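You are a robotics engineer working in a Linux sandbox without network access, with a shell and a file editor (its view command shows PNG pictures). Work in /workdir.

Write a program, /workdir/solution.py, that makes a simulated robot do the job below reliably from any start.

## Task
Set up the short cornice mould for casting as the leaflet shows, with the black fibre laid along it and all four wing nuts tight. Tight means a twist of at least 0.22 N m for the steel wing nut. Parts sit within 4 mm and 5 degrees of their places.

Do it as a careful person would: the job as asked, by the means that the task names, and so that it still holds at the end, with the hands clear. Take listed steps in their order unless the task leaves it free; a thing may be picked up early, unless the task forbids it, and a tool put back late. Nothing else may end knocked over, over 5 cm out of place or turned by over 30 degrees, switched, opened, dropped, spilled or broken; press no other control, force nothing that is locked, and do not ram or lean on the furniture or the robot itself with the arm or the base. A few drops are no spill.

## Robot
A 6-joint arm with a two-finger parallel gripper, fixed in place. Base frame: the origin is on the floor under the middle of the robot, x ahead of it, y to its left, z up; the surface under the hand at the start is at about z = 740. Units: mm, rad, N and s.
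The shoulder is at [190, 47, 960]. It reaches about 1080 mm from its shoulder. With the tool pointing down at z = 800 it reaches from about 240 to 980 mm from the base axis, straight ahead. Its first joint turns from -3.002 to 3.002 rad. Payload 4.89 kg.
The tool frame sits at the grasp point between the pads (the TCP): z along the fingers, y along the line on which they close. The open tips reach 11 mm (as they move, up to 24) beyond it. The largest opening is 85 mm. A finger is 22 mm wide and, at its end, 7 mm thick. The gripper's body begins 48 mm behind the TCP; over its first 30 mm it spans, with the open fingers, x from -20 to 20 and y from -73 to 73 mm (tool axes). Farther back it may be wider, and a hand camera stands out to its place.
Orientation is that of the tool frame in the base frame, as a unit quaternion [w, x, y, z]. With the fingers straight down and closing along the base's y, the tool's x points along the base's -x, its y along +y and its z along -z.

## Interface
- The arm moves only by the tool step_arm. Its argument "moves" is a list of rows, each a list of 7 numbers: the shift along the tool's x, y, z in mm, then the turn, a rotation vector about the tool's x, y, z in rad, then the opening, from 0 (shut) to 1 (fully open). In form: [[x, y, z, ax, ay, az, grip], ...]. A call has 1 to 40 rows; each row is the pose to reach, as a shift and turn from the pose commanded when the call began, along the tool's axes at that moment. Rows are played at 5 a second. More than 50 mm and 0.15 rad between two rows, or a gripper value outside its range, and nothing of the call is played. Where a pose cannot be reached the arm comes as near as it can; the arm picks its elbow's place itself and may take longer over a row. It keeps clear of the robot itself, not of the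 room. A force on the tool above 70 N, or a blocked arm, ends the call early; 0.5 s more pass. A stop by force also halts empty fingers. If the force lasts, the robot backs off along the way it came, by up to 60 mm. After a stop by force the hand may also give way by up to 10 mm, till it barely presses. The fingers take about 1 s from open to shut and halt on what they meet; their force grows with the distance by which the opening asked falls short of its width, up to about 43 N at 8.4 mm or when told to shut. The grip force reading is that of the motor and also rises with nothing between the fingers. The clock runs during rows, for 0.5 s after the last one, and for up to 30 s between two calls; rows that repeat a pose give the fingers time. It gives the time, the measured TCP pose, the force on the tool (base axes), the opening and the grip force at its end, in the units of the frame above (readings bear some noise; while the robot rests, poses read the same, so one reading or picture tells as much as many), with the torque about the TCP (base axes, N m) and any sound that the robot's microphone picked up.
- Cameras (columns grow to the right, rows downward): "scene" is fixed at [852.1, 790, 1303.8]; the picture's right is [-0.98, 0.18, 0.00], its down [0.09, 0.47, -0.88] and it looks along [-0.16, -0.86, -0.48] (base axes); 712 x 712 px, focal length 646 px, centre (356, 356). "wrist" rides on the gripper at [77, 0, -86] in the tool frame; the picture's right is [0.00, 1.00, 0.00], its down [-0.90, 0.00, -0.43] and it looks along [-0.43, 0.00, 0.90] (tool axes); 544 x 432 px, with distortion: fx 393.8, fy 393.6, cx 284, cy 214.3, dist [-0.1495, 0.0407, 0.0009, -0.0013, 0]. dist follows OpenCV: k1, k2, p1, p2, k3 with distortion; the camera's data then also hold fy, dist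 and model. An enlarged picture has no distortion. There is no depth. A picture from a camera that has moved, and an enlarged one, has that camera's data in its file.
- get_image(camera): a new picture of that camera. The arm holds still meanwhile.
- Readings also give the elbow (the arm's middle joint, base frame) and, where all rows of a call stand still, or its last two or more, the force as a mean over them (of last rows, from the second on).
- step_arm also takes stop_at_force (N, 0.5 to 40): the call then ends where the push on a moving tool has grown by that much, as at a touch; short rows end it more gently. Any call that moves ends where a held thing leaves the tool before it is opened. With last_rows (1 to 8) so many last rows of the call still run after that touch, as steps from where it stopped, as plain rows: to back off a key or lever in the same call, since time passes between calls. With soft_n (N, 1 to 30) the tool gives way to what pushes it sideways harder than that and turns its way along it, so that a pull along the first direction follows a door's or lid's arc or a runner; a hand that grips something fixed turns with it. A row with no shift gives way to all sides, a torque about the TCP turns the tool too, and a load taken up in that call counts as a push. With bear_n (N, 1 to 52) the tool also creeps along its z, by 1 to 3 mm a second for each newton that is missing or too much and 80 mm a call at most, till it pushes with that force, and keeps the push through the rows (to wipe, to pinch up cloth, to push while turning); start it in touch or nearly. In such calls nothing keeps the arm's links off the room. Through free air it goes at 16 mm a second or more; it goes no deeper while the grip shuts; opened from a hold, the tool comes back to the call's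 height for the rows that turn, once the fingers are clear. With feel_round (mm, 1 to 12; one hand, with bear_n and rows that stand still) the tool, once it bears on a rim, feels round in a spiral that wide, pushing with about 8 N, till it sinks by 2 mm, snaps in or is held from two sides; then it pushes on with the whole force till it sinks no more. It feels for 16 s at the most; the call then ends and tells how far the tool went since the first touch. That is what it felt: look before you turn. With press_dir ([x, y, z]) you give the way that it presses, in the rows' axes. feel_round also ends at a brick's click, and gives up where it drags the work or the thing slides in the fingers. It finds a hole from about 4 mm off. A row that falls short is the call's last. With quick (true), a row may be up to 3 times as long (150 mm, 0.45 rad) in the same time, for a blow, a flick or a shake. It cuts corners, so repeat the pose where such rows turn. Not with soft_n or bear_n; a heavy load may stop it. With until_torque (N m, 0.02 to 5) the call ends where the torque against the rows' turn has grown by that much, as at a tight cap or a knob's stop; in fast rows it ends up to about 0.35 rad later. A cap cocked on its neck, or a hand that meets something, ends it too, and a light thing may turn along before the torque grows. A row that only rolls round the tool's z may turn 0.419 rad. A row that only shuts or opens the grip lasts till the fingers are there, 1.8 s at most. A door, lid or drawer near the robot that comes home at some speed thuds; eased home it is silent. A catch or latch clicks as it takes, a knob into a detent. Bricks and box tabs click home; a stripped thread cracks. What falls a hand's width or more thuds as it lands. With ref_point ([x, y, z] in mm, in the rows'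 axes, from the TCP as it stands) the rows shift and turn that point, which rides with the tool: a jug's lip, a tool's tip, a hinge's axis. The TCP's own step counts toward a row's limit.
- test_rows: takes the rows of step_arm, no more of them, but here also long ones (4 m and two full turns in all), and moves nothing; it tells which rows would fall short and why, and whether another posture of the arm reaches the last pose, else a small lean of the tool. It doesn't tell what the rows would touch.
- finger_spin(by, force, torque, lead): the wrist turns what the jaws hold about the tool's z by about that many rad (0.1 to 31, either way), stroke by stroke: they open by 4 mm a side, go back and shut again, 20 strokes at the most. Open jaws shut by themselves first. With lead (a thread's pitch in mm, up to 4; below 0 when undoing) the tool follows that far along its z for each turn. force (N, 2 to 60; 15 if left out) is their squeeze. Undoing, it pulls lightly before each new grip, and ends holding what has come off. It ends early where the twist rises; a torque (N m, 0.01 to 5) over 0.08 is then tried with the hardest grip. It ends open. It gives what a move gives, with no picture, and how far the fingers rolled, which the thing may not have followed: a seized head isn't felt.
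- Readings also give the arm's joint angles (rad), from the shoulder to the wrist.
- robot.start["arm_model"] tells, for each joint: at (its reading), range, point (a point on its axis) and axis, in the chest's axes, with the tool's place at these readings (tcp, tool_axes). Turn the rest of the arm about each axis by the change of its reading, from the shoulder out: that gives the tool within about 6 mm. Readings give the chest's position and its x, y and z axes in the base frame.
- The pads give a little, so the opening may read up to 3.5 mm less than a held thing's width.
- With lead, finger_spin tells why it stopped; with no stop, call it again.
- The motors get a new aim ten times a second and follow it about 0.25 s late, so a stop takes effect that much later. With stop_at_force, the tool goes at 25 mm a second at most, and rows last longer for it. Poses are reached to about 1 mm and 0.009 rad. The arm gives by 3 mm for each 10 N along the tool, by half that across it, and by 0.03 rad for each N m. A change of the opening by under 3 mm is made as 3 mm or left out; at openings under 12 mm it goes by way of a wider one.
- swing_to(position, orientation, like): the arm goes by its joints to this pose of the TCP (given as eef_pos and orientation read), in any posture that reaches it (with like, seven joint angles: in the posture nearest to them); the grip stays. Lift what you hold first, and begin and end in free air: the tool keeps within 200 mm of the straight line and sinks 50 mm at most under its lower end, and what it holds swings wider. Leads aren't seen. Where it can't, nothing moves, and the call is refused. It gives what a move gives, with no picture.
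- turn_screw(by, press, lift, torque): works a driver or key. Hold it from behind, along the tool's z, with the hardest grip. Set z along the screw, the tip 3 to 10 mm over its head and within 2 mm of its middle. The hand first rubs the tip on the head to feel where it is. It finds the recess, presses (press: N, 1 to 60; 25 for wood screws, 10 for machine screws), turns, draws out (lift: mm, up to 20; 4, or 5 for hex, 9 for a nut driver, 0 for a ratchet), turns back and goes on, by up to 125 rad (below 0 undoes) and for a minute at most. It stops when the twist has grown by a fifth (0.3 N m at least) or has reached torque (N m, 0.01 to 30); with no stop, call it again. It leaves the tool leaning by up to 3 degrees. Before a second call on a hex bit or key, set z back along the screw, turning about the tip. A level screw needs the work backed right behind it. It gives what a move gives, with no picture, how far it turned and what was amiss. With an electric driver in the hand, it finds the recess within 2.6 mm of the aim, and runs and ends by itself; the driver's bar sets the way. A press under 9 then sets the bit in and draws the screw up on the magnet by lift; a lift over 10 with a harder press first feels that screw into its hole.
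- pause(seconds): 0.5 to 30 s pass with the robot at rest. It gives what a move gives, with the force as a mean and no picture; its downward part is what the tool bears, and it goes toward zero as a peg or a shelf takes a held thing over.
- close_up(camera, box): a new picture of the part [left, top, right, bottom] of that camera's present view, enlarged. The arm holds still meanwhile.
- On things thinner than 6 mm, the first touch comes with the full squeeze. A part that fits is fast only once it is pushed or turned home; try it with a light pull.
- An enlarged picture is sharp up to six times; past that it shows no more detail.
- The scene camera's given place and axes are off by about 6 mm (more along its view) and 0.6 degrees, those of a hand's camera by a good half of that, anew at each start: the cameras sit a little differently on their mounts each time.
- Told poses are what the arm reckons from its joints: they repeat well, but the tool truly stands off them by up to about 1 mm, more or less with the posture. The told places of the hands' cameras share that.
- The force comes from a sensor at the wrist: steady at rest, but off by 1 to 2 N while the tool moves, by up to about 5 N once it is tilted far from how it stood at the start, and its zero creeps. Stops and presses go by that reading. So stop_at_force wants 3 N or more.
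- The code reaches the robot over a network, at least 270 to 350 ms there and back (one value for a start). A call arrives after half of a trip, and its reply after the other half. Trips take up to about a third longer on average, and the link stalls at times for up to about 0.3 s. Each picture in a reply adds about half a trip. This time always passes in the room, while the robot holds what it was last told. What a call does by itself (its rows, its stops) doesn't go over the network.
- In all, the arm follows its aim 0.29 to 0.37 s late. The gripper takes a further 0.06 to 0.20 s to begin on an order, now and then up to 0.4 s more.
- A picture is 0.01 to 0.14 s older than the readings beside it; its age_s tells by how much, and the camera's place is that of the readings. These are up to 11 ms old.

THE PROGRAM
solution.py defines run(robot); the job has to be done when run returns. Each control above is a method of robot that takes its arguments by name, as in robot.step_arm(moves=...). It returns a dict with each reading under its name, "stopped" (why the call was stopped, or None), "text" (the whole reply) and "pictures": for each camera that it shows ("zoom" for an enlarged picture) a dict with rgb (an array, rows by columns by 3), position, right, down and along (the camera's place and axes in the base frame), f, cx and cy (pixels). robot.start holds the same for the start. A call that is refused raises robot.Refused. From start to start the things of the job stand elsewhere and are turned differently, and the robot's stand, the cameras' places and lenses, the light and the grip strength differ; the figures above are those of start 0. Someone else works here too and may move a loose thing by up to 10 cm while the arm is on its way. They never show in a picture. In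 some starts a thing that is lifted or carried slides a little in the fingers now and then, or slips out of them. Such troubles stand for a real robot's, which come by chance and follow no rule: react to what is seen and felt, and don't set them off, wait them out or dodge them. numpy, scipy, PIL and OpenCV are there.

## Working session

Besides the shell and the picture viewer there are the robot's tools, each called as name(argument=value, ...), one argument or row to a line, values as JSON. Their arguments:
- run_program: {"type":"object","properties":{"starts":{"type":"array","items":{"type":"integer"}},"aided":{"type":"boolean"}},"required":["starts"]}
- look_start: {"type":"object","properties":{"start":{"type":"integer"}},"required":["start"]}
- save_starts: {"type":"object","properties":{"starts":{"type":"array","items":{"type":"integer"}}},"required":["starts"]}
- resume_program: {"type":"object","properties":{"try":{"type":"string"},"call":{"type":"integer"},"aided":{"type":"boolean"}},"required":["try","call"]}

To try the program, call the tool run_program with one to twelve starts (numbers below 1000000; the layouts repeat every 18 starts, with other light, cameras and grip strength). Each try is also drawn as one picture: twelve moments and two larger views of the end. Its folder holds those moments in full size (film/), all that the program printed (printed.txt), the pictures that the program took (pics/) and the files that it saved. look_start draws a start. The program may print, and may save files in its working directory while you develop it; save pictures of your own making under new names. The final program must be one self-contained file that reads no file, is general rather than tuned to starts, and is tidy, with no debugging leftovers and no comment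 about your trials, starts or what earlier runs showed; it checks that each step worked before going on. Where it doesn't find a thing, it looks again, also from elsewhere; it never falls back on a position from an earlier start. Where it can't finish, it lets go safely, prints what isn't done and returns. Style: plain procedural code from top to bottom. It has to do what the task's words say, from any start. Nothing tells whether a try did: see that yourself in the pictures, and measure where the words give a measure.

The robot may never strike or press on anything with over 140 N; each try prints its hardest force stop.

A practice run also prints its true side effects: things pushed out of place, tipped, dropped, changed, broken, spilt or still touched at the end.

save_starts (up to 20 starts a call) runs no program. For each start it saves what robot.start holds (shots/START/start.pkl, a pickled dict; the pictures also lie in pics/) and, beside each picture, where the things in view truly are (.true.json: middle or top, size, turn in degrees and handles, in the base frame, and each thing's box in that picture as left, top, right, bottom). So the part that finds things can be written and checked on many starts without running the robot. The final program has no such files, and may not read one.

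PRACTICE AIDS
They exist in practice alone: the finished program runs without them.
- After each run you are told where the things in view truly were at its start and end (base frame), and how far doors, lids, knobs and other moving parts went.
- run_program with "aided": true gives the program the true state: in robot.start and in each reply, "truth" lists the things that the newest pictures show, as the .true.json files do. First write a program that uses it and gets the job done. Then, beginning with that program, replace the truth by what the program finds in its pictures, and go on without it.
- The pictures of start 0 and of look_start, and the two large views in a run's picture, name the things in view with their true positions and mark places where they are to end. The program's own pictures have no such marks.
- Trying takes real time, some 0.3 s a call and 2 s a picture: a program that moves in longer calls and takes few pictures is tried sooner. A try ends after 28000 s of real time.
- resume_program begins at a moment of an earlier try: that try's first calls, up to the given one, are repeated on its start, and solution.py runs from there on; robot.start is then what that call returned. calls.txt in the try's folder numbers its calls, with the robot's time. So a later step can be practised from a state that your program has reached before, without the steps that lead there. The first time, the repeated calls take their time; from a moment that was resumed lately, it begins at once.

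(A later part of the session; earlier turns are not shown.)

run_program(
  starts=[19,20,21,22,23,24,25,26,27],
)

```text
start 19: the program ran to its end; ended at 67 s after 46 calls; force stops 0; side effects: none; picture: runs/022_start19/film.png
truly, at the start (base frame, mm): green side rule middle [284.0, 514.0, 767.0], turned 131.0 degrees; red end stop middle [142.0, 709.0, 764.0], turned -40.0 degrees; pine lath middle [654.0, 405.0, 750.0], turned 35.0 degrees; blue bridge middle [360.0, 863.0, 755.0], turned -45.0 degrees; green side rule middle [329.0, 598.0, 767.0], turned -44.0 degrees; red end stop middle [465.0, 822.0, 764.0], turned -120.0 degrees; pine lath middle [629.0, 466.0, 750.0], turned -134.0 degrees; blue bridge middle [308.0, 859.0, 755.0], turned -44.0 degrees; fibre wad middle [79.0, 896.0, 749.0], turned 43.0 degrees; fibre wad middle [276.0, 926.0, 749.0], turned 153.0 degrees; fibre wad middle [168.0, 842.0, 749.0], turned 163.0 degrees; brass pin middle [909.0, 589.0, 763.0], turned -111.0 degrees; brass pin middle [689.0, 167.0, 763.0], turned 45.0 degrees; brass pin middle [662.0, 214.0, 763.0], turned 64.0 degrees; brass pin middle [750.0, 408.0, 763.0], turned 172.0 degrees; steel wing nut middle [674.0, 297.0, 748.0], turned -134.0 degrees
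truly, at the end (base frame, mm): green side rule middle [284.0, 514.0, 767.0], turned 131.0 degrees; red end stop middle [142.0, 709.0, 764.0], turned -40.0 degrees; pine lath middle [654.0, 405.0, 750.0], turned 35.0 degrees; blue bridge middle [360.0, 863.0, 755.0], turned -45.0 degrees; green side rule middle [329.0, 598.0, 767.0], turned -44.0 degrees; red end stop middle [465.0, 822.0, 764.0], turned -120.0 degrees; pine lath middle [629.0, 466.0, 750.0], turned -134.0 degrees; blue bridge middle [308.0, 859.0, 755.0], turned -44.0 degrees; fibre wad middle [79.0, 896.0, 749.0], turned 43.0 degrees; fibre wad middle [276.0, 926.0, 749.0], turned 153.0 degrees; fibre wad middle [168.0, 842.0, 749.0], turned 163.0 degrees; brass pin middle [909.0, 589.0, 763.0], turned -111.0 degrees; brass pin middle [689.0, 167.0, 763.0], turned 45.0 degrees; brass pin middle [662.0, 214.0, 763.0], turned 64.0 degrees; brass pin middle [750.0, 408.0, 763.0], turned 172.0 degrees; steel wing nut middle [674.0, 297.0, 748.0], turned -134.0 degrees
bed [488.62 629.34 758.95] -45.05237293827302 0.9175209692451072 mount [ 1.62 -3.17 -7.27] [-3.09 -3.61 -3.35]

start 20: the program ran to its end; ended at 73 s after 46 calls; force stops 0; side effects: none; picture: runs/022_start20/film.png
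truly, at the start (base frame, mm): green side rule middle [570.0, -85.0, 767.0], turned 49.0 degrees; red end stop middle [854.0, 186.0, 764.0], turned -44.0 degrees; pine lath middle [522.0, -382.0, 750.0], turned -42.0 degrees; blue bridge middle [925.0, -244.0, 755.0], turned 149.0 degrees; green side rule middle [632.0, -138.0, 767.0], turned -133.0 degrees; red end stop middle [814.0, 35.0, 764.0], turned 6.0 degrees; pine lath middle [479.0, -413.0, 750.0], turned -48.0 degrees; blue bridge middle [1079.0, -60.0, 755.0], turned 120.0 degrees; fibre wad middle [890.0, 125.0, 749.0], turned 18.0 degrees; fibre wad middle [1025.0, 91.0, 749.0], turned -157.0 degrees; fibre wad middle [973.0, 4.0, 749.0], turned -8.0 degrees; brass pin middle [299.0, -340.0, 763.0], turned -143.0 degrees; brass pin middle [696.0, -574.0, 763.0], turned 178.0 degrees; brass pin middle [455.0, -447.0, 763.0], turned 19.0 degrees; brass pin middle [474.0, -612.0, 763.0], turned -85.0 degrees; steel wing nut middle [396.0, -428.0, 748.0], turned 169.0 degrees
truly, at the end (base frame, mm): green side rule middle [570.0, -85.0, 767.0], turned 49.0 degrees; red end stop middle [854.0, 186.0, 764.0], turned -44.0 degrees; pine lath middle [522.0, -382.0, 750.0], turned -42.0 degrees; blue bridge middle [925.0, -244.0, 755.0], turned 149.0 degrees; green side rule middle [632.0, -138.0, 767.0], turned -133.0 degrees; red end stop middle [814.0, 35.0, 764.0], turned 6.0 degrees; pine lath middle [479.0, -413.0, 750.0], turned -48.0 degrees; blue bridge middle [1079.0, -60.0, 755.0], turned 120.0 degrees; fibre wad middle [890.0, 125.0, 749.0], turned 18.0 degrees; fibre wad middle [1025.0, 91.0, 749.0], turned -157.0 degrees; fibre wad middle [973.0, 4.0, 749.0], turned -8.0 degrees; brass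 pin middle [299.0, -340.0, 763.0], turned -143.0 degrees; brass pin middle [696.0, -574.0, 763.0], turned 178.0 degrees; brass pin middle [455.0, -447.0, 763.0], turned 19.0 degrees; brass pin middle [474.0, -612.0, 763.0], turned -85.0 degrees; steel wing nut middle [396.0, -428.0, 748.0], turned 169.0 degrees
bed [ 734.84 -239.67  758.1 ] -134.97647743886938 0.8931992337164751 mount [-2.02  0.24 -0.31] [-8.3   6.67 -5.19]

start 21: the program ran to its end; ended at 68 s after 46 calls; force stops 0; side effects: none; picture: runs/022_start21/film.png
truly, at the start (base frame, mm): green side rule middle [511.0, 241.0, 767.0], turned 90.0 degrees; red end stop middle [574.0, 463.0, 764.0], turned -101.0 degrees; pine lath middle [685.0, -45.0, 750.0], turned 0.0 degrees; blue bridge middle [824.0, 455.0, 755.0], turned -81.0 degrees; green side rule middle [569.0, 213.0, 767.0], turned -90.0 degrees; red end stop middle [562.0, 536.0, 764.0], turned 73.0 degrees; pine lath middle [779.0, -98.0, 750.0], turned 5.0 degrees; blue bridge middle [763.0, 502.0, 755.0], turned -90.0 degrees; fibre wad middle [605.0, 685.0, 749.0], turned -141.0 degrees; fibre wad middle [811.0, 606.0, 749.0], turned 53.0 degrees; fibre wad middle [712.0, 617.0, 749.0], turned 62.0 degrees; brass pin middle [556.0, -128.0, 763.0], turned 0.0 degrees; brass pin middle [708.0, -235.0, 763.0], turned 179.0 degrees; brass pin middle [900.0, 185.0, 763.0], turned 81.0 degrees; brass pin middle [668.0, -314.0, 763.0], turned -130.0 degrees; steel wing nut middle [619.0, -201.0, 748.0], turned -121.0 degrees
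truly, at the end (base frame, mm): green side rule middle [511.0, 241.0, 767.0], turned 90.0 degrees; red end stop middle [574.0, 463.0, 764.0], turned -101.0 degrees; pine lath middle [685.0, -45.0, 750.0], turned 0.0 degrees; blue bridge middle [824.0, 455.0, 755.0], turned -81.0 degrees; green side rule middle [569.0, 213.0, 767.0], turned -90.0 degrees; red end stop middle [562.0, 536.0, 764.0], turned 73.0 degrees; pine lath middle [779.0, -98.0, 750.0], turned 5.0 degrees; blue bridge middle [763.0, 502.0, 755.0], turned -90.0 degrees; fibre wad middle [605.0, 685.0, 749.0], turned -141.0 degrees; fibre wad middle [811.0, 606.0, 749.0], turned 53.0 degrees; fibre wad middle [712.0, 617.0, 749.0], turned 62.0 degrees; brass pin middle [556.0, -128.0, 763.0], turned 0.0 degrees; brass pin middle [708.0, -235.0, 763.0], turned 179.0 degrees; brass pin middle [900.0, 185.0, 763.0], turned 81.0 degrees; brass pin middle [668.0, -314.0, 763.0], turned -130.0 degrees; steel wing nut middle [619.0, -201.0, 748.0], turned -121.0 degrees
bed [738.8  200.32 758.5 ] -89.99073110710368 0.8533724340175953 mount [ 3.6   0.53 -2.07] [ 5.02 -6.04  1.53]

start 22: the program ran to its end; ended at 68 s after 46 calls; force stops 0; side effects: none; picture: runs/022_start22/film.png
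truly, at the start (base frame, mm): green side rule middle [531.0, -63.0, 767.0], turned 46.0 degrees; red end stop middle [768.0, 52.0, 764.0], turned -179.0 degrees; pine lath middle [453.0, -375.0, 750.0], turned -45.0 degrees; blue bridge middle [868.0, -75.0, 755.0], turned -131.0 degrees; green side rule middle [552.0, -167.0, 767.0], turned -135.0 degrees; red end stop middle [825.0, -97.0, 764.0], turned -141.0 degrees; pine lath middle [396.0, -397.0, 750.0], turned -45.0 degrees; blue bridge middle [919.0, -29.0, 755.0], turned -136.0 degrees; fibre wad middle [934.0, 97.0, 749.0], turned -78.0 degrees; fibre wad middle [733.0, 161.0, 749.0], turned 74.0 degrees; fibre wad middle [1068.0, -37.0, 749.0], turned 91.0 degrees; brass pin middle [414.0, -475.0, 763.0], turned -154.0 degrees; brass pin middle [615.0, -624.0, 763.0], turned 73.0 degrees; brass pin middle [562.0, -668.0, 763.0], turned -156.0 degrees; brass pin middle [256.0, -453.0, 763.0], turned -9.0 degrees; steel wing nut middle [683.0, -483.0, 748.0], turned 73.0 degrees
truly, at the end (base frame, mm): green side rule middle [531.0, -63.0, 767.0], turned 46.0 degrees; red end stop middle [768.0, 52.0, 764.0], turned -179.0 degrees; pine lath middle [453.0, -375.0, 750.0], turned -45.0 degrees; blue bridge middle [868.0, -75.0, 755.0], turned -131.0 degrees; green side rule middle [552.0, -167.0, 767.0], turned -135.0 degrees; red end stop middle [825.0, -97.0, 764.0], turned -141.0 degrees; pine lath middle [396.0, -397.0, 750.0], turned -45.0 degrees; blue bridge middle [919.0, -29.0, 755.0], turned -136.0 degrees; fibre wad middle [934.0, 97.0, 749.0], turned -78.0 degrees; fibre wad middle [733.0, 161.0, 749.0], turned 74.0 degrees; fibre wad middle [1068.0, -37.0, 749.0], turned 91.0 degrees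; brass pin middle [414.0, -475.0, 763.0], turned -154.0 degrees; brass pin middle [615.0, -624.0, 763.0], turned 73.0 degrees; brass pin middle [562.0, -668.0, 763.0], turned -156.0 degrees; brass pin middle [256.0, -453.0, 763.0], turned -9.0 degrees; steel wing nut middle [683.0, -483.0, 748.0], turned 73.0 degrees
bed [ 664.7  -240.07  758.51] -134.99931053303047 0.9177570093457944 mount [ 0.15  0.22 -6.73] [ 4.18  2.15 -2.27]

start 23: the program ran to its end; ended at 66 s after 46 calls; force stops 0; side effects: none; picture: runs/022_start23/film.png
truly, at the start (base frame, mm): green side rule middle [400.0, 480.0, 767.0], turned 136.0 degrees; red end stop middle [536.0, 867.0, 764.0], turned -120.0 degrees; pine lath middle [699.0, 417.0, 750.0], turned 49.0 degrees; blue bridge middle [398.0, 822.0, 755.0], turned -45.0 degrees; green side rule middle [471.0, 492.0, 767.0], turned -48.0 degrees; red end stop middle [293.0, 716.0, 764.0], turned -173.0 degrees; pine lath middle [728.0, 382.0, 750.0], turned 45.0 degrees; blue bridge middle [399.0, 903.0, 755.0], turned -42.0 degrees; fibre wad middle [177.0, 779.0, 749.0], turned -2.0 degrees; fibre wad middle [106.0, 892.0, 749.0], turned -118.0 degrees; fibre wad middle [289.0, 922.0, 749.0], turned 2.0 degrees; brass pin middle [545.0, 333.0, 763.0], turned -38.0 degrees; brass pin middle [755.0, 298.0, 763.0], turned 170.0 degrees; brass pin middle [787.0, 259.0, 763.0], turned 35.0 degrees; brass pin middle [721.0, 624.0, 763.0], turned -171.0 degrees; steel wing nut middle [756.0, 242.0, 748.0], turned -42.0 degrees
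truly, at the end (base frame, mm): green side rule middle [400.0, 480.0, 767.0], turned 136.0 degrees; red end stop middle [536.0, 867.0, 764.0], turned -120.0 degrees; pine lath middle [699.0, 417.0, 750.0], turned 49.0 degrees; blue bridge middle [398.0, 822.0, 755.0], turned -45.0 degrees; green side rule middle [471.0, 492.0, 767.0], turned -48.0 degrees; red end stop middle [293.0, 716.0, 764.0], turned -173.0 degrees; pine lath middle [728.0, 382.0, 750.0], turned 45.0 degrees; blue bridge middle [399.0, 903.0, 755.0], turned -42.0 degrees; fibre wad middle [177.0, 779.0, 749.0], turned -2.0 degrees; fibre wad middle [106.0, 892.0, 749.0], turned -118.0 degrees; fibre wad middle [289.0, 922.0, 749.0], turned 2.0 degrees; brass pin middle [545.0, 333.0, 763.0], turned -38.0 degrees; brass pin middle [755.0, 298.0, 763.0], turned 170.0 degrees; brass pin middle [787.0, 259.0, 763.0], turned 35.0 degrees; brass pin middle [721.0, 624.0, 763.0], turned -171.0 degrees; steel wing nut middle [756.0, 242.0, 748.0], turned -42.0 degrees
bed [557.49 629.33 757.02] -44.99065635095932 0.9155877783531848 mount [-0.26 -3.12  0.03] [ 0.19 -6.95  1.23]

start 24: the program ran to its end; ended at 73 s after 46 calls; force stops 0; side effects: none; picture: runs/022_start24/film.png
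truly, at the start (base frame, mm): green side rule middle [517.0, 120.0, 767.0], turned 89.0 degrees; red end stop middle [604.0, 406.0, 764.0], turned -101.0 degrees; pine lath middle [685.0, -95.0, 750.0], turned 0.0 degrees; blue bridge middle [891.0, 417.0, 755.0], turned -174.0 degrees; green side rule middle [583.0, 158.0, 767.0], turned -95.0 degrees; red end stop middle [627.0, 527.0, 764.0], turned -85.0 degrees; pine lath middle [781.0, -172.0, 750.0], turned -180.0 degrees; blue bridge middle [763.0, 452.0, 755.0], turned -90.0 degrees; fibre wad middle [533.0, 620.0, 749.0], turned -161.0 degrees; fibre wad middle [745.0, 640.0, 749.0], turned 28.0 degrees; fibre wad middle [815.0, 529.0, 749.0], turned 13.0 degrees; brass pin middle [590.0, -271.0, 763.0], turned -131.0 degrees; brass pin middle [552.0, -269.0, 763.0], turned 63.0 degrees; brass pin middle [872.0, 106.0, 763.0], turned -152.0 degrees; brass pin middle [900.0, -3.0, 763.0], turned 154.0 degrees; steel wing nut middle [893.0, -237.0, 748.0], turned -97.0 degrees
truly, at the end (base frame, mm): green side rule middle [517.0, 120.0, 767.0], turned 89.0 degrees; red end stop middle [604.0, 406.0, 764.0], turned -101.0 degrees; pine lath middle [685.0, -95.0, 750.0], turned 0.0 degrees; blue bridge middle [891.0, 417.0, 755.0], turned -174.0 degrees; green side rule middle [583.0, 158.0, 767.0], turned -95.0 degrees; red end stop middle [627.0, 527.0, 764.0], turned -85.0 degrees; pine lath middle [781.0, -172.0, 750.0], turned -180.0 degrees; blue bridge middle [763.0, 452.0, 755.0], turned -90.0 degrees; fibre wad middle [533.0, 620.0, 749.0], turned -161.0 degrees; fibre wad middle [745.0, 640.0, 749.0], turned 28.0 degrees; fibre wad middle [815.0, 529.0, 749.0], turned 13.0 degrees; brass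 pin middle [590.0, -271.0, 763.0], turned -131.0 degrees; brass pin middle [552.0, -269.0, 763.0], turned 63.0 degrees; brass pin middle [872.0, 106.0, 763.0], turned -152.0 degrees; brass pin middle [900.0, -3.0, 763.0], turned 154.0 degrees; steel wing nut middle [893.0, -237.0, 748.0], turned -97.0 degrees
bed [740.17 150.11 758.9 ] -90.06775529488364 0.9116847826086957 mount [ 2.21 -2.78  0.05] [ 1.26 -8.26  1.32]

start 25: the program ran to its end; ended at 71 s after 46 calls; force stops 0; side effects: none; picture: runs/022_start25/film.png
truly, at the start (base frame, mm): green side rule middle [589.0, -93.0, 767.0], turned 44.0 degrees; red end stop middle [799.0, 14.0, 764.0], turned -132.0 degrees; pine lath middle [505.0, -367.0, 750.0], turned -49.0 degrees; blue bridge middle [998.0, -154.0, 755.0], turned -139.0 degrees; green side rule middle [621.0, -147.0, 767.0], turned -135.0 degrees; red end stop middle [863.0, 98.0, 764.0], turned 117.0 degrees; pine lath middle [488.0, -410.0, 750.0], turned -45.0 degrees; blue bridge middle [1089.0, -86.0, 755.0], turned 15.0 degrees; fibre wad middle [829.0, 192.0, 749.0], turned 145.0 degrees; fibre wad middle [1030.0, 136.0, 749.0], turned -12.0 degrees; fibre wad middle [983.0, -17.0, 749.0], turned -131.0 degrees; brass pin middle [300.0, -467.0, 763.0], turned 66.0 degrees; brass pin middle [706.0, -549.0, 763.0], turned -176.0 degrees; brass pin middle [575.0, -598.0, 763.0], turned 4.0 degrees; brass pin middle [407.0, -434.0, 763.0], turned 51.0 degrees; steel wing nut middle [318.0, -412.0, 748.0], turned -45.0 degrees
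truly, at the end (base frame, mm): green side rule middle [589.0, -93.0, 767.0], turned 44.0 degrees; red end stop middle [799.0, 14.0, 764.0], turned -132.0 degrees; pine lath middle [505.0, -367.0, 750.0], turned -49.0 degrees; blue bridge middle [998.0, -154.0, 755.0], turned -139.0 degrees; green side rule middle [621.0, -147.0, 767.0], turned -135.0 degrees; red end stop middle [863.0, 98.0, 764.0], turned 117.0 degrees; pine lath middle [488.0, -410.0, 750.0], turned -45.0 degrees; blue bridge middle [1089.0, -86.0, 755.0], turned 15.0 degrees; fibre wad middle [829.0, 192.0, 749.0], turned 145.0 degrees; fibre wad middle [1030.0, 136.0, 749.0], turned -12.0 degrees; fibre wad middle [983.0, -17.0, 749.0], turned -131.0 degrees; brass pin middle [300.0, -467.0, 763.0], turned 66.0 degrees; brass pin middle [706.0, -549.0, 763.0], turned -176.0 degrees; brass pin middle [575.0, -598.0, 763.0], turned 4.0 degrees; brass pin middle [407.0, -434.0, 763.0], turned 51.0 degrees; steel wing nut middle [318.0, -412.0, 748.0], turned -45.0 degrees
bed [ 735.57 -240.    758.24] -134.96997301315469 0.9117221418234442 mount [0.15 1.83 0.77] [ 2.4   2.79 -0.89]

start 26: the program ran to its end; ended at 75 s after 46 calls; force stops 0; side effects: none; picture: runs/022_start26/film.png
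truly, at the start (base frame, mm): green side rule middle [502.0, -153.0, 767.0], turned 46.0 degrees; red end stop middle [726.0, 21.0, 764.0], turned 124.0 degrees; pine lath middle [430.0, -437.0, 750.0], turned -42.0 degrees; blue bridge middle [801.0, -88.0, 755.0], turned -143.0 degrees; green side rule middle [592.0, -195.0, 767.0], turned -136.0 degrees; red end stop middle [804.0, 192.0, 764.0], turned -46.0 degrees; pine lath middle [417.0, -481.0, 750.0], turned -45.0 degrees; blue bridge middle [861.0, 60.0, 755.0], turned -40.0 degrees; fibre wad middle [856.0, 158.0, 749.0], turned -154.0 degrees; fibre wad middle [1045.0, -167.0, 749.0], turned -108.0 degrees; fibre wad middle [1077.0, -42.0, 749.0], turned -53.0 degrees; brass pin middle [426.0, -552.0, 763.0], turned 9.0 degrees; brass pin middle [505.0, -738.0, 770.0], turned -81.0 degrees; brass pin middle [696.0, -518.0, 763.0], turned 171.0 degrees; brass pin middle [352.0, -564.0, 763.0], turned 62.0 degrees; steel wing nut middle [319.0, -613.0, 748.0], turned 3.0 degrees
truly, at the end (base frame, mm): green side rule middle [502.0, -153.0, 767.0], turned 46.0 degrees; red end stop middle [726.0, 21.0, 764.0], turned 124.0 degrees; pine lath middle [430.0, -437.0, 750.0], turned -42.0 degrees; blue bridge middle [801.0, -88.0, 755.0], turned -143.0 degrees; green side rule middle [592.0, -195.0, 767.0], turned -136.0 degrees; red end stop middle [804.0, 192.0, 764.0], turned -46.0 degrees; pine lath middle [417.0, -481.0, 750.0], turned -45.0 degrees; blue bridge middle [861.0, 60.0, 755.0], turned -40.0 degrees; fibre wad middle [856.0, 158.0, 749.0], turned -154.0 degrees; fibre wad middle [1045.0, -167.0, 749.0], turned -108.0 degrees; fibre wad middle [1077.0, -42.0, 749.0], turned -53.0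 degrees; brass pin middle [426.0, -552.0, 763.0], turned 9.0 degrees; brass pin middle [505.0, -738.0, 770.0], turned -81.0 degrees; brass pin middle [696.0, -518.0, 763.0], turned 171.0 degrees; brass pin middle [352.0, -564.0, 763.0], turned 62.0 degrees; steel wing nut middle [319.0, -613.0, 748.0], turned 3.0 degrees
bed [ 664.91 -311.17  758.89] -134.94953856671 0.9201339072214252 mount [-0.07  0.17 -0.38] [-3.53  0.95 -4.37]

start 27: the program ran to its end; ended at 66 s after 46 calls; force stops 0; side effects: none; picture: runs/022_start27/film.png
truly, at the start (base frame, mm): green side rule middle [287.0, 458.0, 767.0], turned 137.0 degrees; red end stop middle [303.0, 863.0, 764.0], turned -33.0 degrees; pine lath middle [586.0, 369.0, 750.0], turned 46.0 degrees; blue bridge middle [292.0, 787.0, 755.0], turned -45.0 degrees; green side rule middle [327.0, 520.0, 767.0], turned -45.0 degrees; red end stop middle [128.0, 683.0, 764.0], turned 11.0 degrees; pine lath middle [629.0, 328.0, 750.0], turned 43.0 degrees; blue bridge middle [291.0, 739.0, 755.0], turned -46.0 degrees; fibre wad middle [-1.0, 789.0, 749.0], turned 27.0 degrees; fibre wad middle [149.0, 910.0, 749.0], turned -61.0 degrees; fibre wad middle [279.0, 985.0, 749.0], turned -106.0 degrees; brass pin middle [733.0, 374.0, 770.0], turned -127.0 degrees; brass pin middle [842.0, 526.0, 763.0], turned -80.0 degrees; brass pin middle [754.0, 605.0, 763.0], turned -175.0 degrees; brass pin middle [864.0, 477.0, 763.0], turned 80.0 degrees; steel wing nut middle [772.0, 234.0, 748.0], turned -32.0 degrees
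truly, at the end (base frame, mm): green side rule middle [287.0, 458.0, 767.0], turned 137.0 degrees; red end stop middle [303.0, 863.0, 764.0], turned -33.0 degrees; pine lath middle [586.0, 369.0, 750.0], turned 46.0 degrees; blue bridge middle [292.0, 787.0, 755.0], turned -45.0 degrees; green side rule middle [327.0, 520.0, 767.0], turned -45.0 degrees; red end stop middle [128.0, 683.0, 764.0], turned 11.0 degrees; pine lath middle [629.0, 328.0, 750.0], turned 43.0 degrees; blue bridge middle [291.0, 739.0, 755.0], turned -46.0 degrees; fibre wad middle [-1.0, 789.0, 749.0], turned 27.0 degrees; fibre wad middle [149.0, 910.0, 749.0], turned -61.0 degrees; fibre wad middle [279.0, 985.0, 749.0], turned -106.0 degrees; brass pin middle [733.0, 374.0, 770.0], turned -127.0 degrees; brass pin middle [842.0, 526.0, 763.0], turned -80.0 degrees; brass pin middle [754.0, 605.0, 763.0], turned -175.0 degrees; brass pin middle [864.0, 477.0, 763.0], turned 80.0 degrees; steel wing nut middle [772.0, 234.0, 748.0], turned -32.0 degrees
bed [452.11 593.96 756.95] -45.02731821588907 0.9307589880159787 mount [-0.38 -2.18  3.48] [ 1.8  -2.64 -0.09]
```

run_program(
  starts=[28,29,30,31,32,33,34,35,36],
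)

```text
start 28: the program ran to its end; ended at 70 s after 46 calls; force stops 0; side effects: none; picture: runs/023_start28/film.png
truly, at the start (base frame, mm): green side rule middle [321.0, 418.0, 767.0], turned 134.0 degrees; red end stop middle [37.0, 835.0, 764.0], turned 130.0 degrees; pine lath middle [634.0, 358.0, 750.0], turned 43.0 degrees; blue bridge middle [335.0, 755.0, 755.0], turned -51.0 degrees; green side rule middle [402.0, 439.0, 767.0], turned -48.0 degrees; red end stop middle [199.0, 635.0, 764.0], turned -28.0 degrees; pine lath middle [636.0, 302.0, 750.0], turned 44.0 degrees; blue bridge middle [299.0, 813.0, 755.0], turned -46.0 degrees; fibre wad middle [92.0, 728.0, 749.0], turned 135.0 degrees; fibre wad middle [165.0, 785.0, 749.0], turned 123.0 degrees; fibre wad middle [214.0, 898.0, 749.0], turned -35.0 degrees; brass pin middle [723.0, 324.0, 763.0], turned 50.0 degrees; brass pin middle [937.0, 380.0, 763.0], turned 21.0 degrees; brass pin middle [655.0, 433.0, 757.0], turned -144.0 degrees; brass pin middle [850.0, 422.0, 763.0], turned 157.0 degrees; steel wing nut middle [668.0, 77.0, 748.0], turned 125.0 degrees
truly, at the end (base frame, mm): green side rule middle [321.0, 418.0, 767.0], turned 134.0 degrees; red end stop middle [37.0, 835.0, 764.0], turned 130.0 degrees; pine lath middle [634.0, 358.0, 750.0], turned 43.0 degrees; blue bridge middle [335.0, 755.0, 755.0], turned -51.0 degrees; green side rule middle [402.0, 439.0, 767.0], turned -48.0 degrees; red end stop middle [199.0, 635.0, 764.0], turned -28.0 degrees; pine lath middle [636.0, 302.0, 750.0], turned 44.0 degrees; blue bridge middle [299.0, 813.0, 755.0], turned -46.0 degrees; fibre wad middle [92.0, 728.0, 749.0], turned 135.0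 degrees; fibre wad middle [165.0, 785.0, 749.0], turned 123.0 degrees; fibre wad middle [214.0, 898.0, 749.0], turned -35.0 degrees; brass pin middle [723.0, 324.0, 763.0], turned 50.0 degrees; brass pin middle [937.0, 380.0, 763.0], turned 21.0 degrees; brass pin middle [655.0, 433.0, 757.0], turned -144.0 degrees; brass pin middle [850.0, 422.0, 763.0], turned 157.0 degrees; steel wing nut middle [668.0, 77.0, 748.0], turned 125.0 degrees
bed [486.31 557.   756.38] -45.60732162944799 0.5990314769975786 mount [ 2.01  1.36 -4.23] [12.1  -0.8  10.84]

start 29: the program ran to its end; ended at 70 s after 46 calls; force stops 0; side effects: none; picture: runs/023_start29/film.png
truly, at the start (base frame, mm): green side rule middle [335.0, 453.0, 767.0], turned 136.0 degrees; red end stop middle [189.0, 657.0, 764.0], turned -80.0 degrees; pine lath middle [670.0, 407.0, 750.0], turned 44.0 degrees; blue bridge middle [409.0, 833.0, 755.0], turned 122.0 degrees; green side rule middle [408.0, 461.0, 767.0], turned -46.0 degrees; red end stop middle [173.0, 882.0, 764.0], turned -153.0 degrees; pine lath middle [681.0, 351.0, 750.0], turned 43.0 degrees; blue bridge middle [363.0, 877.0, 755.0], turned -41.0 degrees; fibre wad middle [134.0, 752.0, 749.0], turned 160.0 degrees; fibre wad middle [25.0, 823.0, 749.0], turned 150.0 degrees; fibre wad middle [285.0, 966.0, 749.0], turned 165.0 degrees; brass pin middle [728.0, 549.0, 763.0], turned -172.0 degrees; brass pin middle [722.0, 603.0, 763.0], turned 55.0 degrees; brass pin middle [634.0, 226.0, 763.0], turned 60.0 degrees; brass pin middle [707.0, 320.0, 763.0], turned -112.0 degrees; steel wing nut middle [696.0, 244.0, 748.0], turned -94.0 degrees
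truly, at the end (base frame, mm): green side rule middle [335.0, 453.0, 767.0], turned 136.0 degrees; red end stop middle [189.0, 657.0, 764.0], turned -80.0 degrees; pine lath middle [670.0, 407.0, 750.0], turned 44.0 degrees; blue bridge middle [409.0, 833.0, 755.0], turned 122.0 degrees; green side rule middle [408.0, 461.0, 767.0], turned -46.0 degrees; red end stop middle [173.0, 882.0, 764.0], turned -153.0 degrees; pine lath middle [681.0, 351.0, 750.0], turned 43.0 degrees; blue bridge middle [363.0, 877.0, 755.0], turned -41.0 degrees; fibre wad middle [134.0, 752.0, 749.0], turned 160.0 degrees; fibre wad middle [25.0, 823.0, 749.0], turned 150.0 degrees; fibre wad middle [285.0, 966.0, 749.0], turned 165.0 degrees; brass pin middle [728.0, 549.0, 763.0], turned -172.0 degrees; brass pin middle [722.0, 603.0, 763.0], turned 55.0 degrees; brass pin middle [634.0, 226.0, 763.0], turned 60.0 degrees; brass pin middle [707.0, 320.0, 763.0], turned -112.0 degrees; steel wing nut middle [696.0, 244.0, 748.0], turned -94.0 degrees
bed [523.66 594.07 758.97] -45.03874332662594 0.9343504392048081 mount [ 1.53 -0.01  3.1 ] [-3.02 -2.8   2.51]

start 30: the program ran to its end; ended at 74 s after 46 calls; force stops 0; side effects: none; picture: runs/023_start30/film.png
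truly, at the start (base frame, mm): green side rule middle [429.0, -310.0, 767.0], turned 50.0 degrees; red end stop middle [665.0, -145.0, 764.0], turned -161.0 degrees; pine lath middle [368.0, -569.0, 750.0], turned -52.0 degrees; blue bridge middle [724.0, -507.0, 755.0], turned -53.0 degrees; green side rule middle [515.0, -325.0, 767.0], turned -135.0 degrees; red end stop middle [834.0, 53.0, 764.0], turned 175.0 degrees; pine lath middle [346.0, -622.0, 750.0], turned -45.0 degrees; blue bridge middle [887.0, -224.0, 755.0], turned 32.0 degrees; fibre wad middle [871.0, -77.0, 749.0], turned 138.0 degrees; fibre wad middle [815.0, -279.0, 749.0], turned -28.0 degrees; fibre wad middle [732.0, -46.0, 749.0], turned 95.0 degrees; brass pin middle [455.0, -784.0, 763.0], turned -152.0 degrees; brass pin middle [593.0, -697.0, 763.0], turned 118.0 degrees; brass pin middle [600.0, -618.0, 763.0], turned 163.0 degrees; brass pin middle [283.0, -812.0, 763.0], turned 19.0 degrees; steel wing nut middle [244.0, -584.0, 748.0], turned -129.0 degrees
truly, at the end (base frame, mm): green side rule middle [429.0, -310.0, 767.0], turned 50.0 degrees; red end stop middle [665.0, -145.0, 764.0], turned -161.0 degrees; pine lath middle [368.0, -569.0, 750.0], turned -52.0 degrees; blue bridge middle [724.0, -507.0, 755.0], turned -53.0 degrees; green side rule middle [515.0, -325.0, 767.0], turned -135.0 degrees; red end stop middle [834.0, 53.0, 764.0], turned 175.0 degrees; pine lath middle [346.0, -622.0, 750.0], turned -45.0 degrees; blue bridge middle [887.0, -224.0, 755.0], turned 32.0 degrees; fibre wad middle [871.0, -77.0, 749.0], turned 138.0 degrees; fibre wad middle [815.0, -279.0, 749.0], turned -28.0 degrees; fibre wad middle [732.0, -46.0, 749.0], turned 95.0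 degrees; brass pin middle [455.0, -784.0, 763.0], turned -152.0 degrees; brass pin middle [593.0, -697.0, 763.0], turned 118.0 degrees; brass pin middle [600.0, -618.0, 763.0], turned 163.0 degrees; brass pin middle [283.0, -812.0, 763.0], turned 19.0 degrees; steel wing nut middle [244.0, -584.0, 748.0], turned -129.0 degrees
bed [ 594.45 -453.45  758.85] -135.05794085164618 0.8888356492573072 mount [ 0.58 -3.4   2.23] [-0.03  0.15 -1.32]

start 31: the program ran to its end; ended at 68 s after 46 calls; force stops 0; side effects: none; picture: runs/023_start31/film.png
truly, at the start (base frame, mm): green side rule middle [319.0, 481.0, 767.0], turned 131.0 degrees; red end stop middle [68.0, 793.0, 764.0], turned 6.0 degrees; pine lath middle [629.0, 424.0, 750.0], turned 45.0 degrees; blue bridge middle [397.0, 808.0, 757.0], turned -64.0 degrees; green side rule middle [389.0, 529.0, 767.0], turned -43.0 degrees; red end stop middle [241.0, 719.0, 764.0], turned 122.0 degrees; pine lath middle [653.0, 400.0, 750.0], turned 45.0 degrees; blue bridge middle [320.0, 915.0, 755.0], turned 77.0 degrees; fibre wad middle [162.0, 729.0, 749.0], turned -127.0 degrees; fibre wad middle [232.0, 841.0, 749.0], turned -130.0 degrees; fibre wad middle [135.0, 879.0, 749.0], turned 140.0 degrees; brass pin middle [653.0, 618.0, 763.0], turned 142.0 degrees; brass pin middle [712.0, 263.0, 763.0], turned 4.0 degrees; brass pin middle [879.0, 540.0, 763.0], turned 35.0 degrees; brass pin middle [763.0, 270.0, 763.0], turned -160.0 degrees; steel wing nut middle [605.0, 217.0, 748.0], turned -9.0 degrees
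truly, at the end (base frame, mm): green side rule middle [319.0, 481.0, 767.0], turned 131.0 degrees; red end stop middle [68.0, 793.0, 764.0], turned 6.0 degrees; pine lath middle [629.0, 424.0, 750.0], turned 45.0 degrees; blue bridge middle [397.0, 808.0, 757.0], turned -64.0 degrees; green side rule middle [389.0, 529.0, 767.0], turned -43.0 degrees; red end stop middle [241.0, 719.0, 764.0], turned 122.0 degrees; pine lath middle [653.0, 400.0, 750.0], turned 45.0 degrees; blue bridge middle [320.0, 915.0, 755.0], turned 77.0 degrees; fibre wad middle [162.0, 729.0, 749.0], turned -127.0 degrees; fibre wad middle [232.0, 841.0, 749.0], turned -130.0 degrees; fibre wad middle [135.0, 879.0, 749.0], turned 140.0 degrees; brass pin middle [653.0, 618.0, 763.0], turned 142.0 degrees; brass pin middle [712.0, 263.0, 763.0], turned 4.0 degrees; brass pin middle [879.0, 540.0, 763.0], turned 35.0 degrees; brass pin middle [763.0, 270.0, 763.0], turned -160.0 degrees; steel wing nut middle [605.0, 217.0, 748.0], turned -9.0 degrees
bed [489.63 630.8  762.72] -44.67868874108694 0.6474885844748859 mount [-2.5  -3.78  0.05] [-16.61   0.5   -4.93]

start 32: the program ran to its end; ended at 69 s after 46 calls; force stops 0; side effects: none; picture: runs/023_start32/film.png
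truly, at the start (base frame, mm): green side rule middle [456.0, -130.0, 767.0], turned 44.0 degrees; red end stop middle [638.0, -22.0, 764.0], turned -137.0 degrees; pine lath middle [365.0, -445.0, 750.0], turned -47.0 degrees; blue bridge middle [800.0, -188.0, 755.0], turned 42.0 degrees; green side rule middle [467.0, -242.0, 767.0], turned -137.0 degrees; red end stop middle [699.0, 41.0, 764.0], turned 88.0 degrees; pine lath middle [305.0, -462.0, 750.0], turned -44.0 degrees; blue bridge middle [815.0, -102.0, 755.0], turned -149.0 degrees; fibre wad middle [877.0, -15.0, 749.0], turned -166.0 degrees; fibre wad middle [1012.0, -202.0, 749.0], turned -21.0 degrees; fibre wad middle [909.0, 87.0, 749.0], turned -20.0 degrees; brass pin middle [649.0, -452.0, 763.0], turned 27.0 degrees; brass pin middle [565.0, -711.0, 763.0], turned -112.0 degrees; brass pin middle [440.0, -464.0, 763.0], turned 35.0 degrees; brass pin middle [278.0, -612.0, 763.0], turned -180.0 degrees; steel wing nut middle [210.0, -566.0, 748.0], turned 33.0 degrees
truly, at the end (base frame, mm): green side rule middle [456.0, -130.0, 767.0], turned 44.0 degrees; red end stop middle [638.0, -22.0, 764.0], turned -137.0 degrees; pine lath middle [365.0, -445.0, 750.0], turned -47.0 degrees; blue bridge middle [800.0, -188.0, 755.0], turned 42.0 degrees; green side rule middle [467.0, -242.0, 767.0], turned -137.0 degrees; red end stop middle [699.0, 41.0, 764.0], turned 88.0 degrees; pine lath middle [305.0, -462.0, 750.0], turned -44.0 degrees; blue bridge middle [815.0, -102.0, 755.0], turned -149.0 degrees; fibre wad middle [877.0, -15.0, 749.0], turned -166.0 degrees; fibre wad middle [1012.0, -202.0, 749.0], turned -21.0 degrees; fibre wad middle [909.0, 87.0, 749.0], turned -20.0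 degrees; brass pin middle [649.0, -452.0, 763.0], turned 27.0 degrees; brass pin middle [565.0, -711.0, 763.0], turned -112.0 degrees; brass pin middle [440.0, -464.0, 763.0], turned 35.0 degrees; brass pin middle [278.0, -612.0, 763.0], turned -180.0 degrees; steel wing nut middle [210.0, -566.0, 748.0], turned 33.0 degrees
bed [ 594.41 -311.24  758.78] -134.97206089672568 0.9110903135236312 mount [-3.45 -1.18 -3.41] [-0.03 -2.3   3.13]

start 33: the program ran to its end; ended at 71 s after 46 calls; force stops 0; side effects: none; picture: runs/023_start33/film.png
truly, at the start (base frame, mm): green side rule middle [304.0, 428.0, 767.0], turned 134.0 degrees; red end stop middle [178.0, 648.0, 764.0], turned 165.0 degrees; pine lath middle [597.0, 381.0, 750.0], turned 45.0 degrees; blue bridge middle [322.0, 794.0, 755.0], turned -56.0 degrees; green side rule middle [367.0, 480.0, 767.0], turned -46.0 degrees; red end stop middle [117.0, 868.0, 764.0], turned -128.0 degrees; pine lath middle [626.0, 349.0, 750.0], turned 45.0 degrees; blue bridge middle [281.0, 891.0, 755.0], turned -44.0 degrees; fibre wad middle [229.0, 969.0, 749.0], turned 67.0 degrees; fibre wad middle [99.0, 763.0, 749.0], turned 5.0 degrees; fibre wad middle [9.0, 820.0, 749.0], turned -149.0 degrees; brass pin middle [700.0, 616.0, 763.0], turned -112.0 degrees; brass pin middle [817.0, 460.0, 763.0], turned -165.0 degrees; brass pin middle [744.0, 180.0, 763.0], turned 109.0 degrees; brass pin middle [748.0, 413.0, 763.0], turned 88.0 degrees; steel wing nut middle [547.0, 191.0, 748.0], turned -18.0 degrees
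truly, at the end (base frame, mm): green side rule middle [304.0, 428.0, 767.0], turned 134.0 degrees; red end stop middle [178.0, 648.0, 764.0], turned 165.0 degrees; pine lath middle [597.0, 381.0, 750.0], turned 45.0 degrees; blue bridge middle [322.0, 794.0, 755.0], turned -56.0 degrees; green side rule middle [367.0, 480.0, 767.0], turned -46.0 degrees; red end stop middle [117.0, 868.0, 764.0], turned -128.0 degrees; pine lath middle [626.0, 349.0, 750.0], turned 45.0 degrees; blue bridge middle [281.0, 891.0, 755.0], turned -44.0 degrees; fibre wad middle [229.0, 969.0, 749.0], turned 67.0 degrees; fibre wad middle [99.0, 763.0, 749.0], turned 5.0 degrees; fibre wad middle [9.0, 820.0, 749.0], turned -149.0 degrees; brass pin middle [700.0, 616.0, 763.0], turned -112.0 degrees; brass pin middle [817.0, 460.0, 763.0], turned -165.0 degrees; brass pin middle [744.0, 180.0, 763.0], turned 109.0 degrees; brass pin middle [748.0, 413.0, 763.0], turned 88.0 degrees; steel wing nut middle [547.0, 191.0, 748.0], turned -18.0 degrees
bed [452.64 594.2  759.52] -45.03519850561177 0.9276819923371648 mount [-3.74  2.25  1.55] [ 0.88 -0.36 -1.12]

start 34: the program ran to its end; ended at 73 s after 46 calls; force stops 0; side effects: none; picture: runs/023_start34/film.png
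truly, at the start (base frame, mm): green side rule middle [476.0, 110.0, 767.0], turned 90.0 degrees; red end stop middle [466.0, 476.0, 764.0], turned 162.0 degrees; pine lath middle [635.0, -95.0, 750.0], turned 0.0 degrees; blue bridge middle [736.0, 417.0, 755.0], turned 77.0 degrees; green side rule middle [541.0, 149.0, 767.0], turned -87.0 degrees; red end stop middle [767.0, 637.0, 764.0], turned -74.0 degrees; pine lath middle [835.0, -112.0, 750.0], turned -89.0 degrees; blue bridge middle [539.0, 368.0, 755.0], turned 93.0 degrees; fibre wad middle [556.0, 674.0, 749.0], turned -30.0 degrees; fibre wad middle [780.0, 548.0, 749.0], turned 139.0 degrees; fibre wad middle [669.0, 522.0, 749.0], turned -172.0 degrees; brass pin middle [567.0, -205.0, 763.0], turned 38.0 degrees; brass pin middle [475.0, -311.0, 763.0], turned 168.0 degrees; brass pin middle [702.0, -136.0, 763.0], turned -149.0 degrees; brass pin middle [539.0, -154.0, 763.0], turned -67.0 degrees; steel wing nut middle [651.0, -165.0, 748.0], turned -77.0 degrees
truly, at the end (base frame, mm): green side rule middle [476.0, 110.0, 767.0], turned 90.0 degrees; red end stop middle [466.0, 476.0, 764.0], turned 162.0 degrees; pine lath middle [635.0, -95.0, 750.0], turned 0.0 degrees; blue bridge middle [736.0, 417.0, 755.0], turned 77.0 degrees; green side rule middle [541.0, 149.0, 767.0], turned -87.0 degrees; red end stop middle [767.0, 637.0, 764.0], turned -74.0 degrees; pine lath middle [835.0, -112.0, 750.0], turned -89.0 degrees; blue bridge middle [539.0, 368.0, 755.0], turned 93.0 degrees; fibre wad middle [556.0, 674.0, 749.0], turned -30.0 degrees; fibre wad middle [780.0, 548.0, 749.0], turned 139.0 degrees; fibre wad middle [669.0, 522.0, 749.0], turned -172.0 degrees; brass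 pin middle [567.0, -205.0, 763.0], turned 38.0 degrees; brass pin middle [475.0, -311.0, 763.0], turned 168.0 degrees; brass pin middle [702.0, -136.0, 763.0], turned -149.0 degrees; brass pin middle [539.0, -154.0, 763.0], turned -67.0 degrees; steel wing nut middle [651.0, -165.0, 748.0], turned -77.0 degrees
bed [689.6  149.73 758.78] -90.0023767903674 0.8670664667666167 mount [ 3.64  0.85 -4.5 ] [-0.88  4.08 -6.83]

start 35: the program ran to its end; ended at 76 s after 46 calls; force stops 0; side effects: none; picture: runs/023_start35/film.png
truly, at the start (base frame, mm): green side rule middle [276.0, -376.0, 767.0], turned 47.0 degrees; red end stop middle [535.0, -238.0, 764.0], turned -129.0 degrees; pine lath middle [272.0, -672.0, 750.0], turned -43.0 degrees; blue bridge middle [669.0, -378.0, 755.0], turned -127.0 degrees; green side rule middle [350.0, -407.0, 767.0], turned -142.0 degrees; red end stop middle [599.0, -140.0, 764.0], turned -33.0 degrees; pine lath middle [266.0, -756.0, 750.0], turned 139.0 degrees; blue bridge middle [682.0, -326.0, 755.0], turned -135.0 degrees; fibre wad middle [861.0, -192.0, 749.0], turned 143.0 degrees; fibre wad middle [797.0, -296.0, 749.0], turned -59.0 degrees; fibre wad middle [701.0, -238.0, 749.0], turned -32.0 degrees; brass pin middle [-39.0, -806.0, 763.0], turned -179.0 degrees; brass pin middle [66.0, -759.0, 763.0], turned 176.0 degrees; brass pin middle [428.0, -730.0, 763.0], turned -108.0 degrees; brass pin middle [36.0, -708.0, 763.0], turned -148.0 degrees; steel wing nut middle [348.0, -938.0, 748.0], turned -33.0 degrees
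truly, at the end (base frame, mm): green side rule middle [276.0, -376.0, 767.0], turned 47.0 degrees; red end stop middle [535.0, -238.0, 764.0], turned -129.0 degrees; pine lath middle [272.0, -672.0, 750.0], turned -43.0 degrees; blue bridge middle [669.0, -378.0, 755.0], turned -127.0 degrees; green side rule middle [350.0, -407.0, 767.0], turned -142.0 degrees; red end stop middle [599.0, -140.0, 764.0], turned -33.0 degrees; pine lath middle [266.0, -756.0, 750.0], turned 139.0 degrees; blue bridge middle [682.0, -326.0, 755.0], turned -135.0 degrees; fibre wad middle [861.0, -192.0, 749.0], turned 143.0 degrees; fibre wad middle [797.0, -296.0, 749.0], turned -59.0 degrees; fibre wad middle [701.0, -238.0, 749.0], turned -32.0 degrees; brass pin middle [-39.0, -806.0, 763.0], turned -179.0 degrees; brass pin middle [66.0, -759.0, 763.0], turned 176.0 degrees; brass pin middle [428.0, -730.0, 763.0], turned -108.0 degrees; brass pin middle [36.0, -708.0, 763.0], turned -148.0 degrees; steel wing nut middle [348.0, -938.0, 748.0], turned -33.0 degrees
bed [ 453.03 -522.77  757.97] -135.0002142415519 0.8782763216348289 mount [ 0.43 -1.68 -6.72] [-1.52 -1.49 -4.23]

start 36: the program ran to its end; ended at 70 s after 46 calls; force stops 0; side effects: none; picture: runs/023_start36/film.png
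truly, at the start (base frame, mm): green side rule middle [578.0, -10.0, 767.0], turned 46.0 degrees; red end stop middle [740.0, 8.0, 764.0], turned -44.0 degrees; pine lath middle [534.0, -322.0, 750.0], turned -48.0 degrees; blue bridge middle [937.0, -19.0, 755.0], turned -145.0 degrees; green side rule middle [612.0, -62.0, 767.0], turned -136.0 degrees; red end stop middle [773.0, 132.0, 764.0], turned 50.0 degrees; pine lath middle [474.0, -331.0, 750.0], turned -42.0 degrees; blue bridge middle [987.0, 34.0, 755.0], turned -132.0 degrees; fibre wad middle [862.0, 157.0, 749.0], turned 118.0 degrees; fibre wad middle [972.0, 219.0, 749.0], turned 163.0 degrees; fibre wad middle [1112.0, -5.0, 749.0], turned 122.0 degrees; brass pin middle [549.0, -464.0, 763.0], turned 54.0 degrees; brass pin middle [681.0, -515.0, 763.0], turned -123.0 degrees; brass pin middle [422.0, -153.0, 763.0], turned -71.0 degrees; brass pin middle [746.0, -354.0, 763.0], turned 59.0 degrees; steel wing nut middle [359.0, -333.0, 748.0], turned 60.0 degrees
truly, at the end (base frame, mm): green side rule middle [578.0, -10.0, 767.0], turned 46.0 degrees; red end stop middle [740.0, 8.0, 764.0], turned -44.0 degrees; pine lath middle [534.0, -322.0, 750.0], turned -48.0 degrees; blue bridge middle [937.0, -19.0, 755.0], turned -145.0 degrees; green side rule middle [612.0, -62.0, 767.0], turned -136.0 degrees; red end stop middle [773.0, 132.0, 764.0], turned 50.0 degrees; pine lath middle [474.0, -331.0, 750.0], turned -42.0 degrees; blue bridge middle [987.0, 34.0, 755.0], turned -132.0 degrees; fibre wad middle [862.0, 157.0, 749.0], turned 118.0 degrees; fibre wad middle [972.0, 219.0, 749.0], turned 163.0 degrees; fibre wad middle [1112.0, -5.0, 749.0], turned 122.0 degrees; brass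 pin middle [549.0, -464.0, 763.0], turned 54.0 degrees; brass pin middle [681.0, -515.0, 763.0], turned -123.0 degrees; brass pin middle [422.0, -153.0, 763.0], turned -71.0 degrees; brass pin middle [746.0, -354.0, 763.0], turned 59.0 degrees; steel wing nut middle [359.0, -333.0, 748.0], turned 60.0 degrees
bed [ 735.15 -169.3   757.67] -134.9211107761773 0.9149357072205737 mount [ 1.57 -1.03  4.25] [0.83 2.47 1.29]
```

```bash
cd /workdir && mkdir -p data && for d in runs/022_start* runs/023_start*; do s=${d##*start}; cp $d/data.pkl data/$((s%18)).pkl; done; ls data; df -h . | tail -1; ls runs/023_start28
```

```text
0.pkl
1.pkl
10.pkl
11.pkl
12.pkl
13.pkl
14.pkl
15.pkl
16.pkl
17.pkl
2.pkl
3.pkl
4.pkl
5.pkl
6.pkl
7.pkl
8.pkl
9.pkl
/dev/vda        252G  3.0G   79G   4% /
calls.txt
data.pkl
film
film.png
pics
printed.txt
solution.py
```

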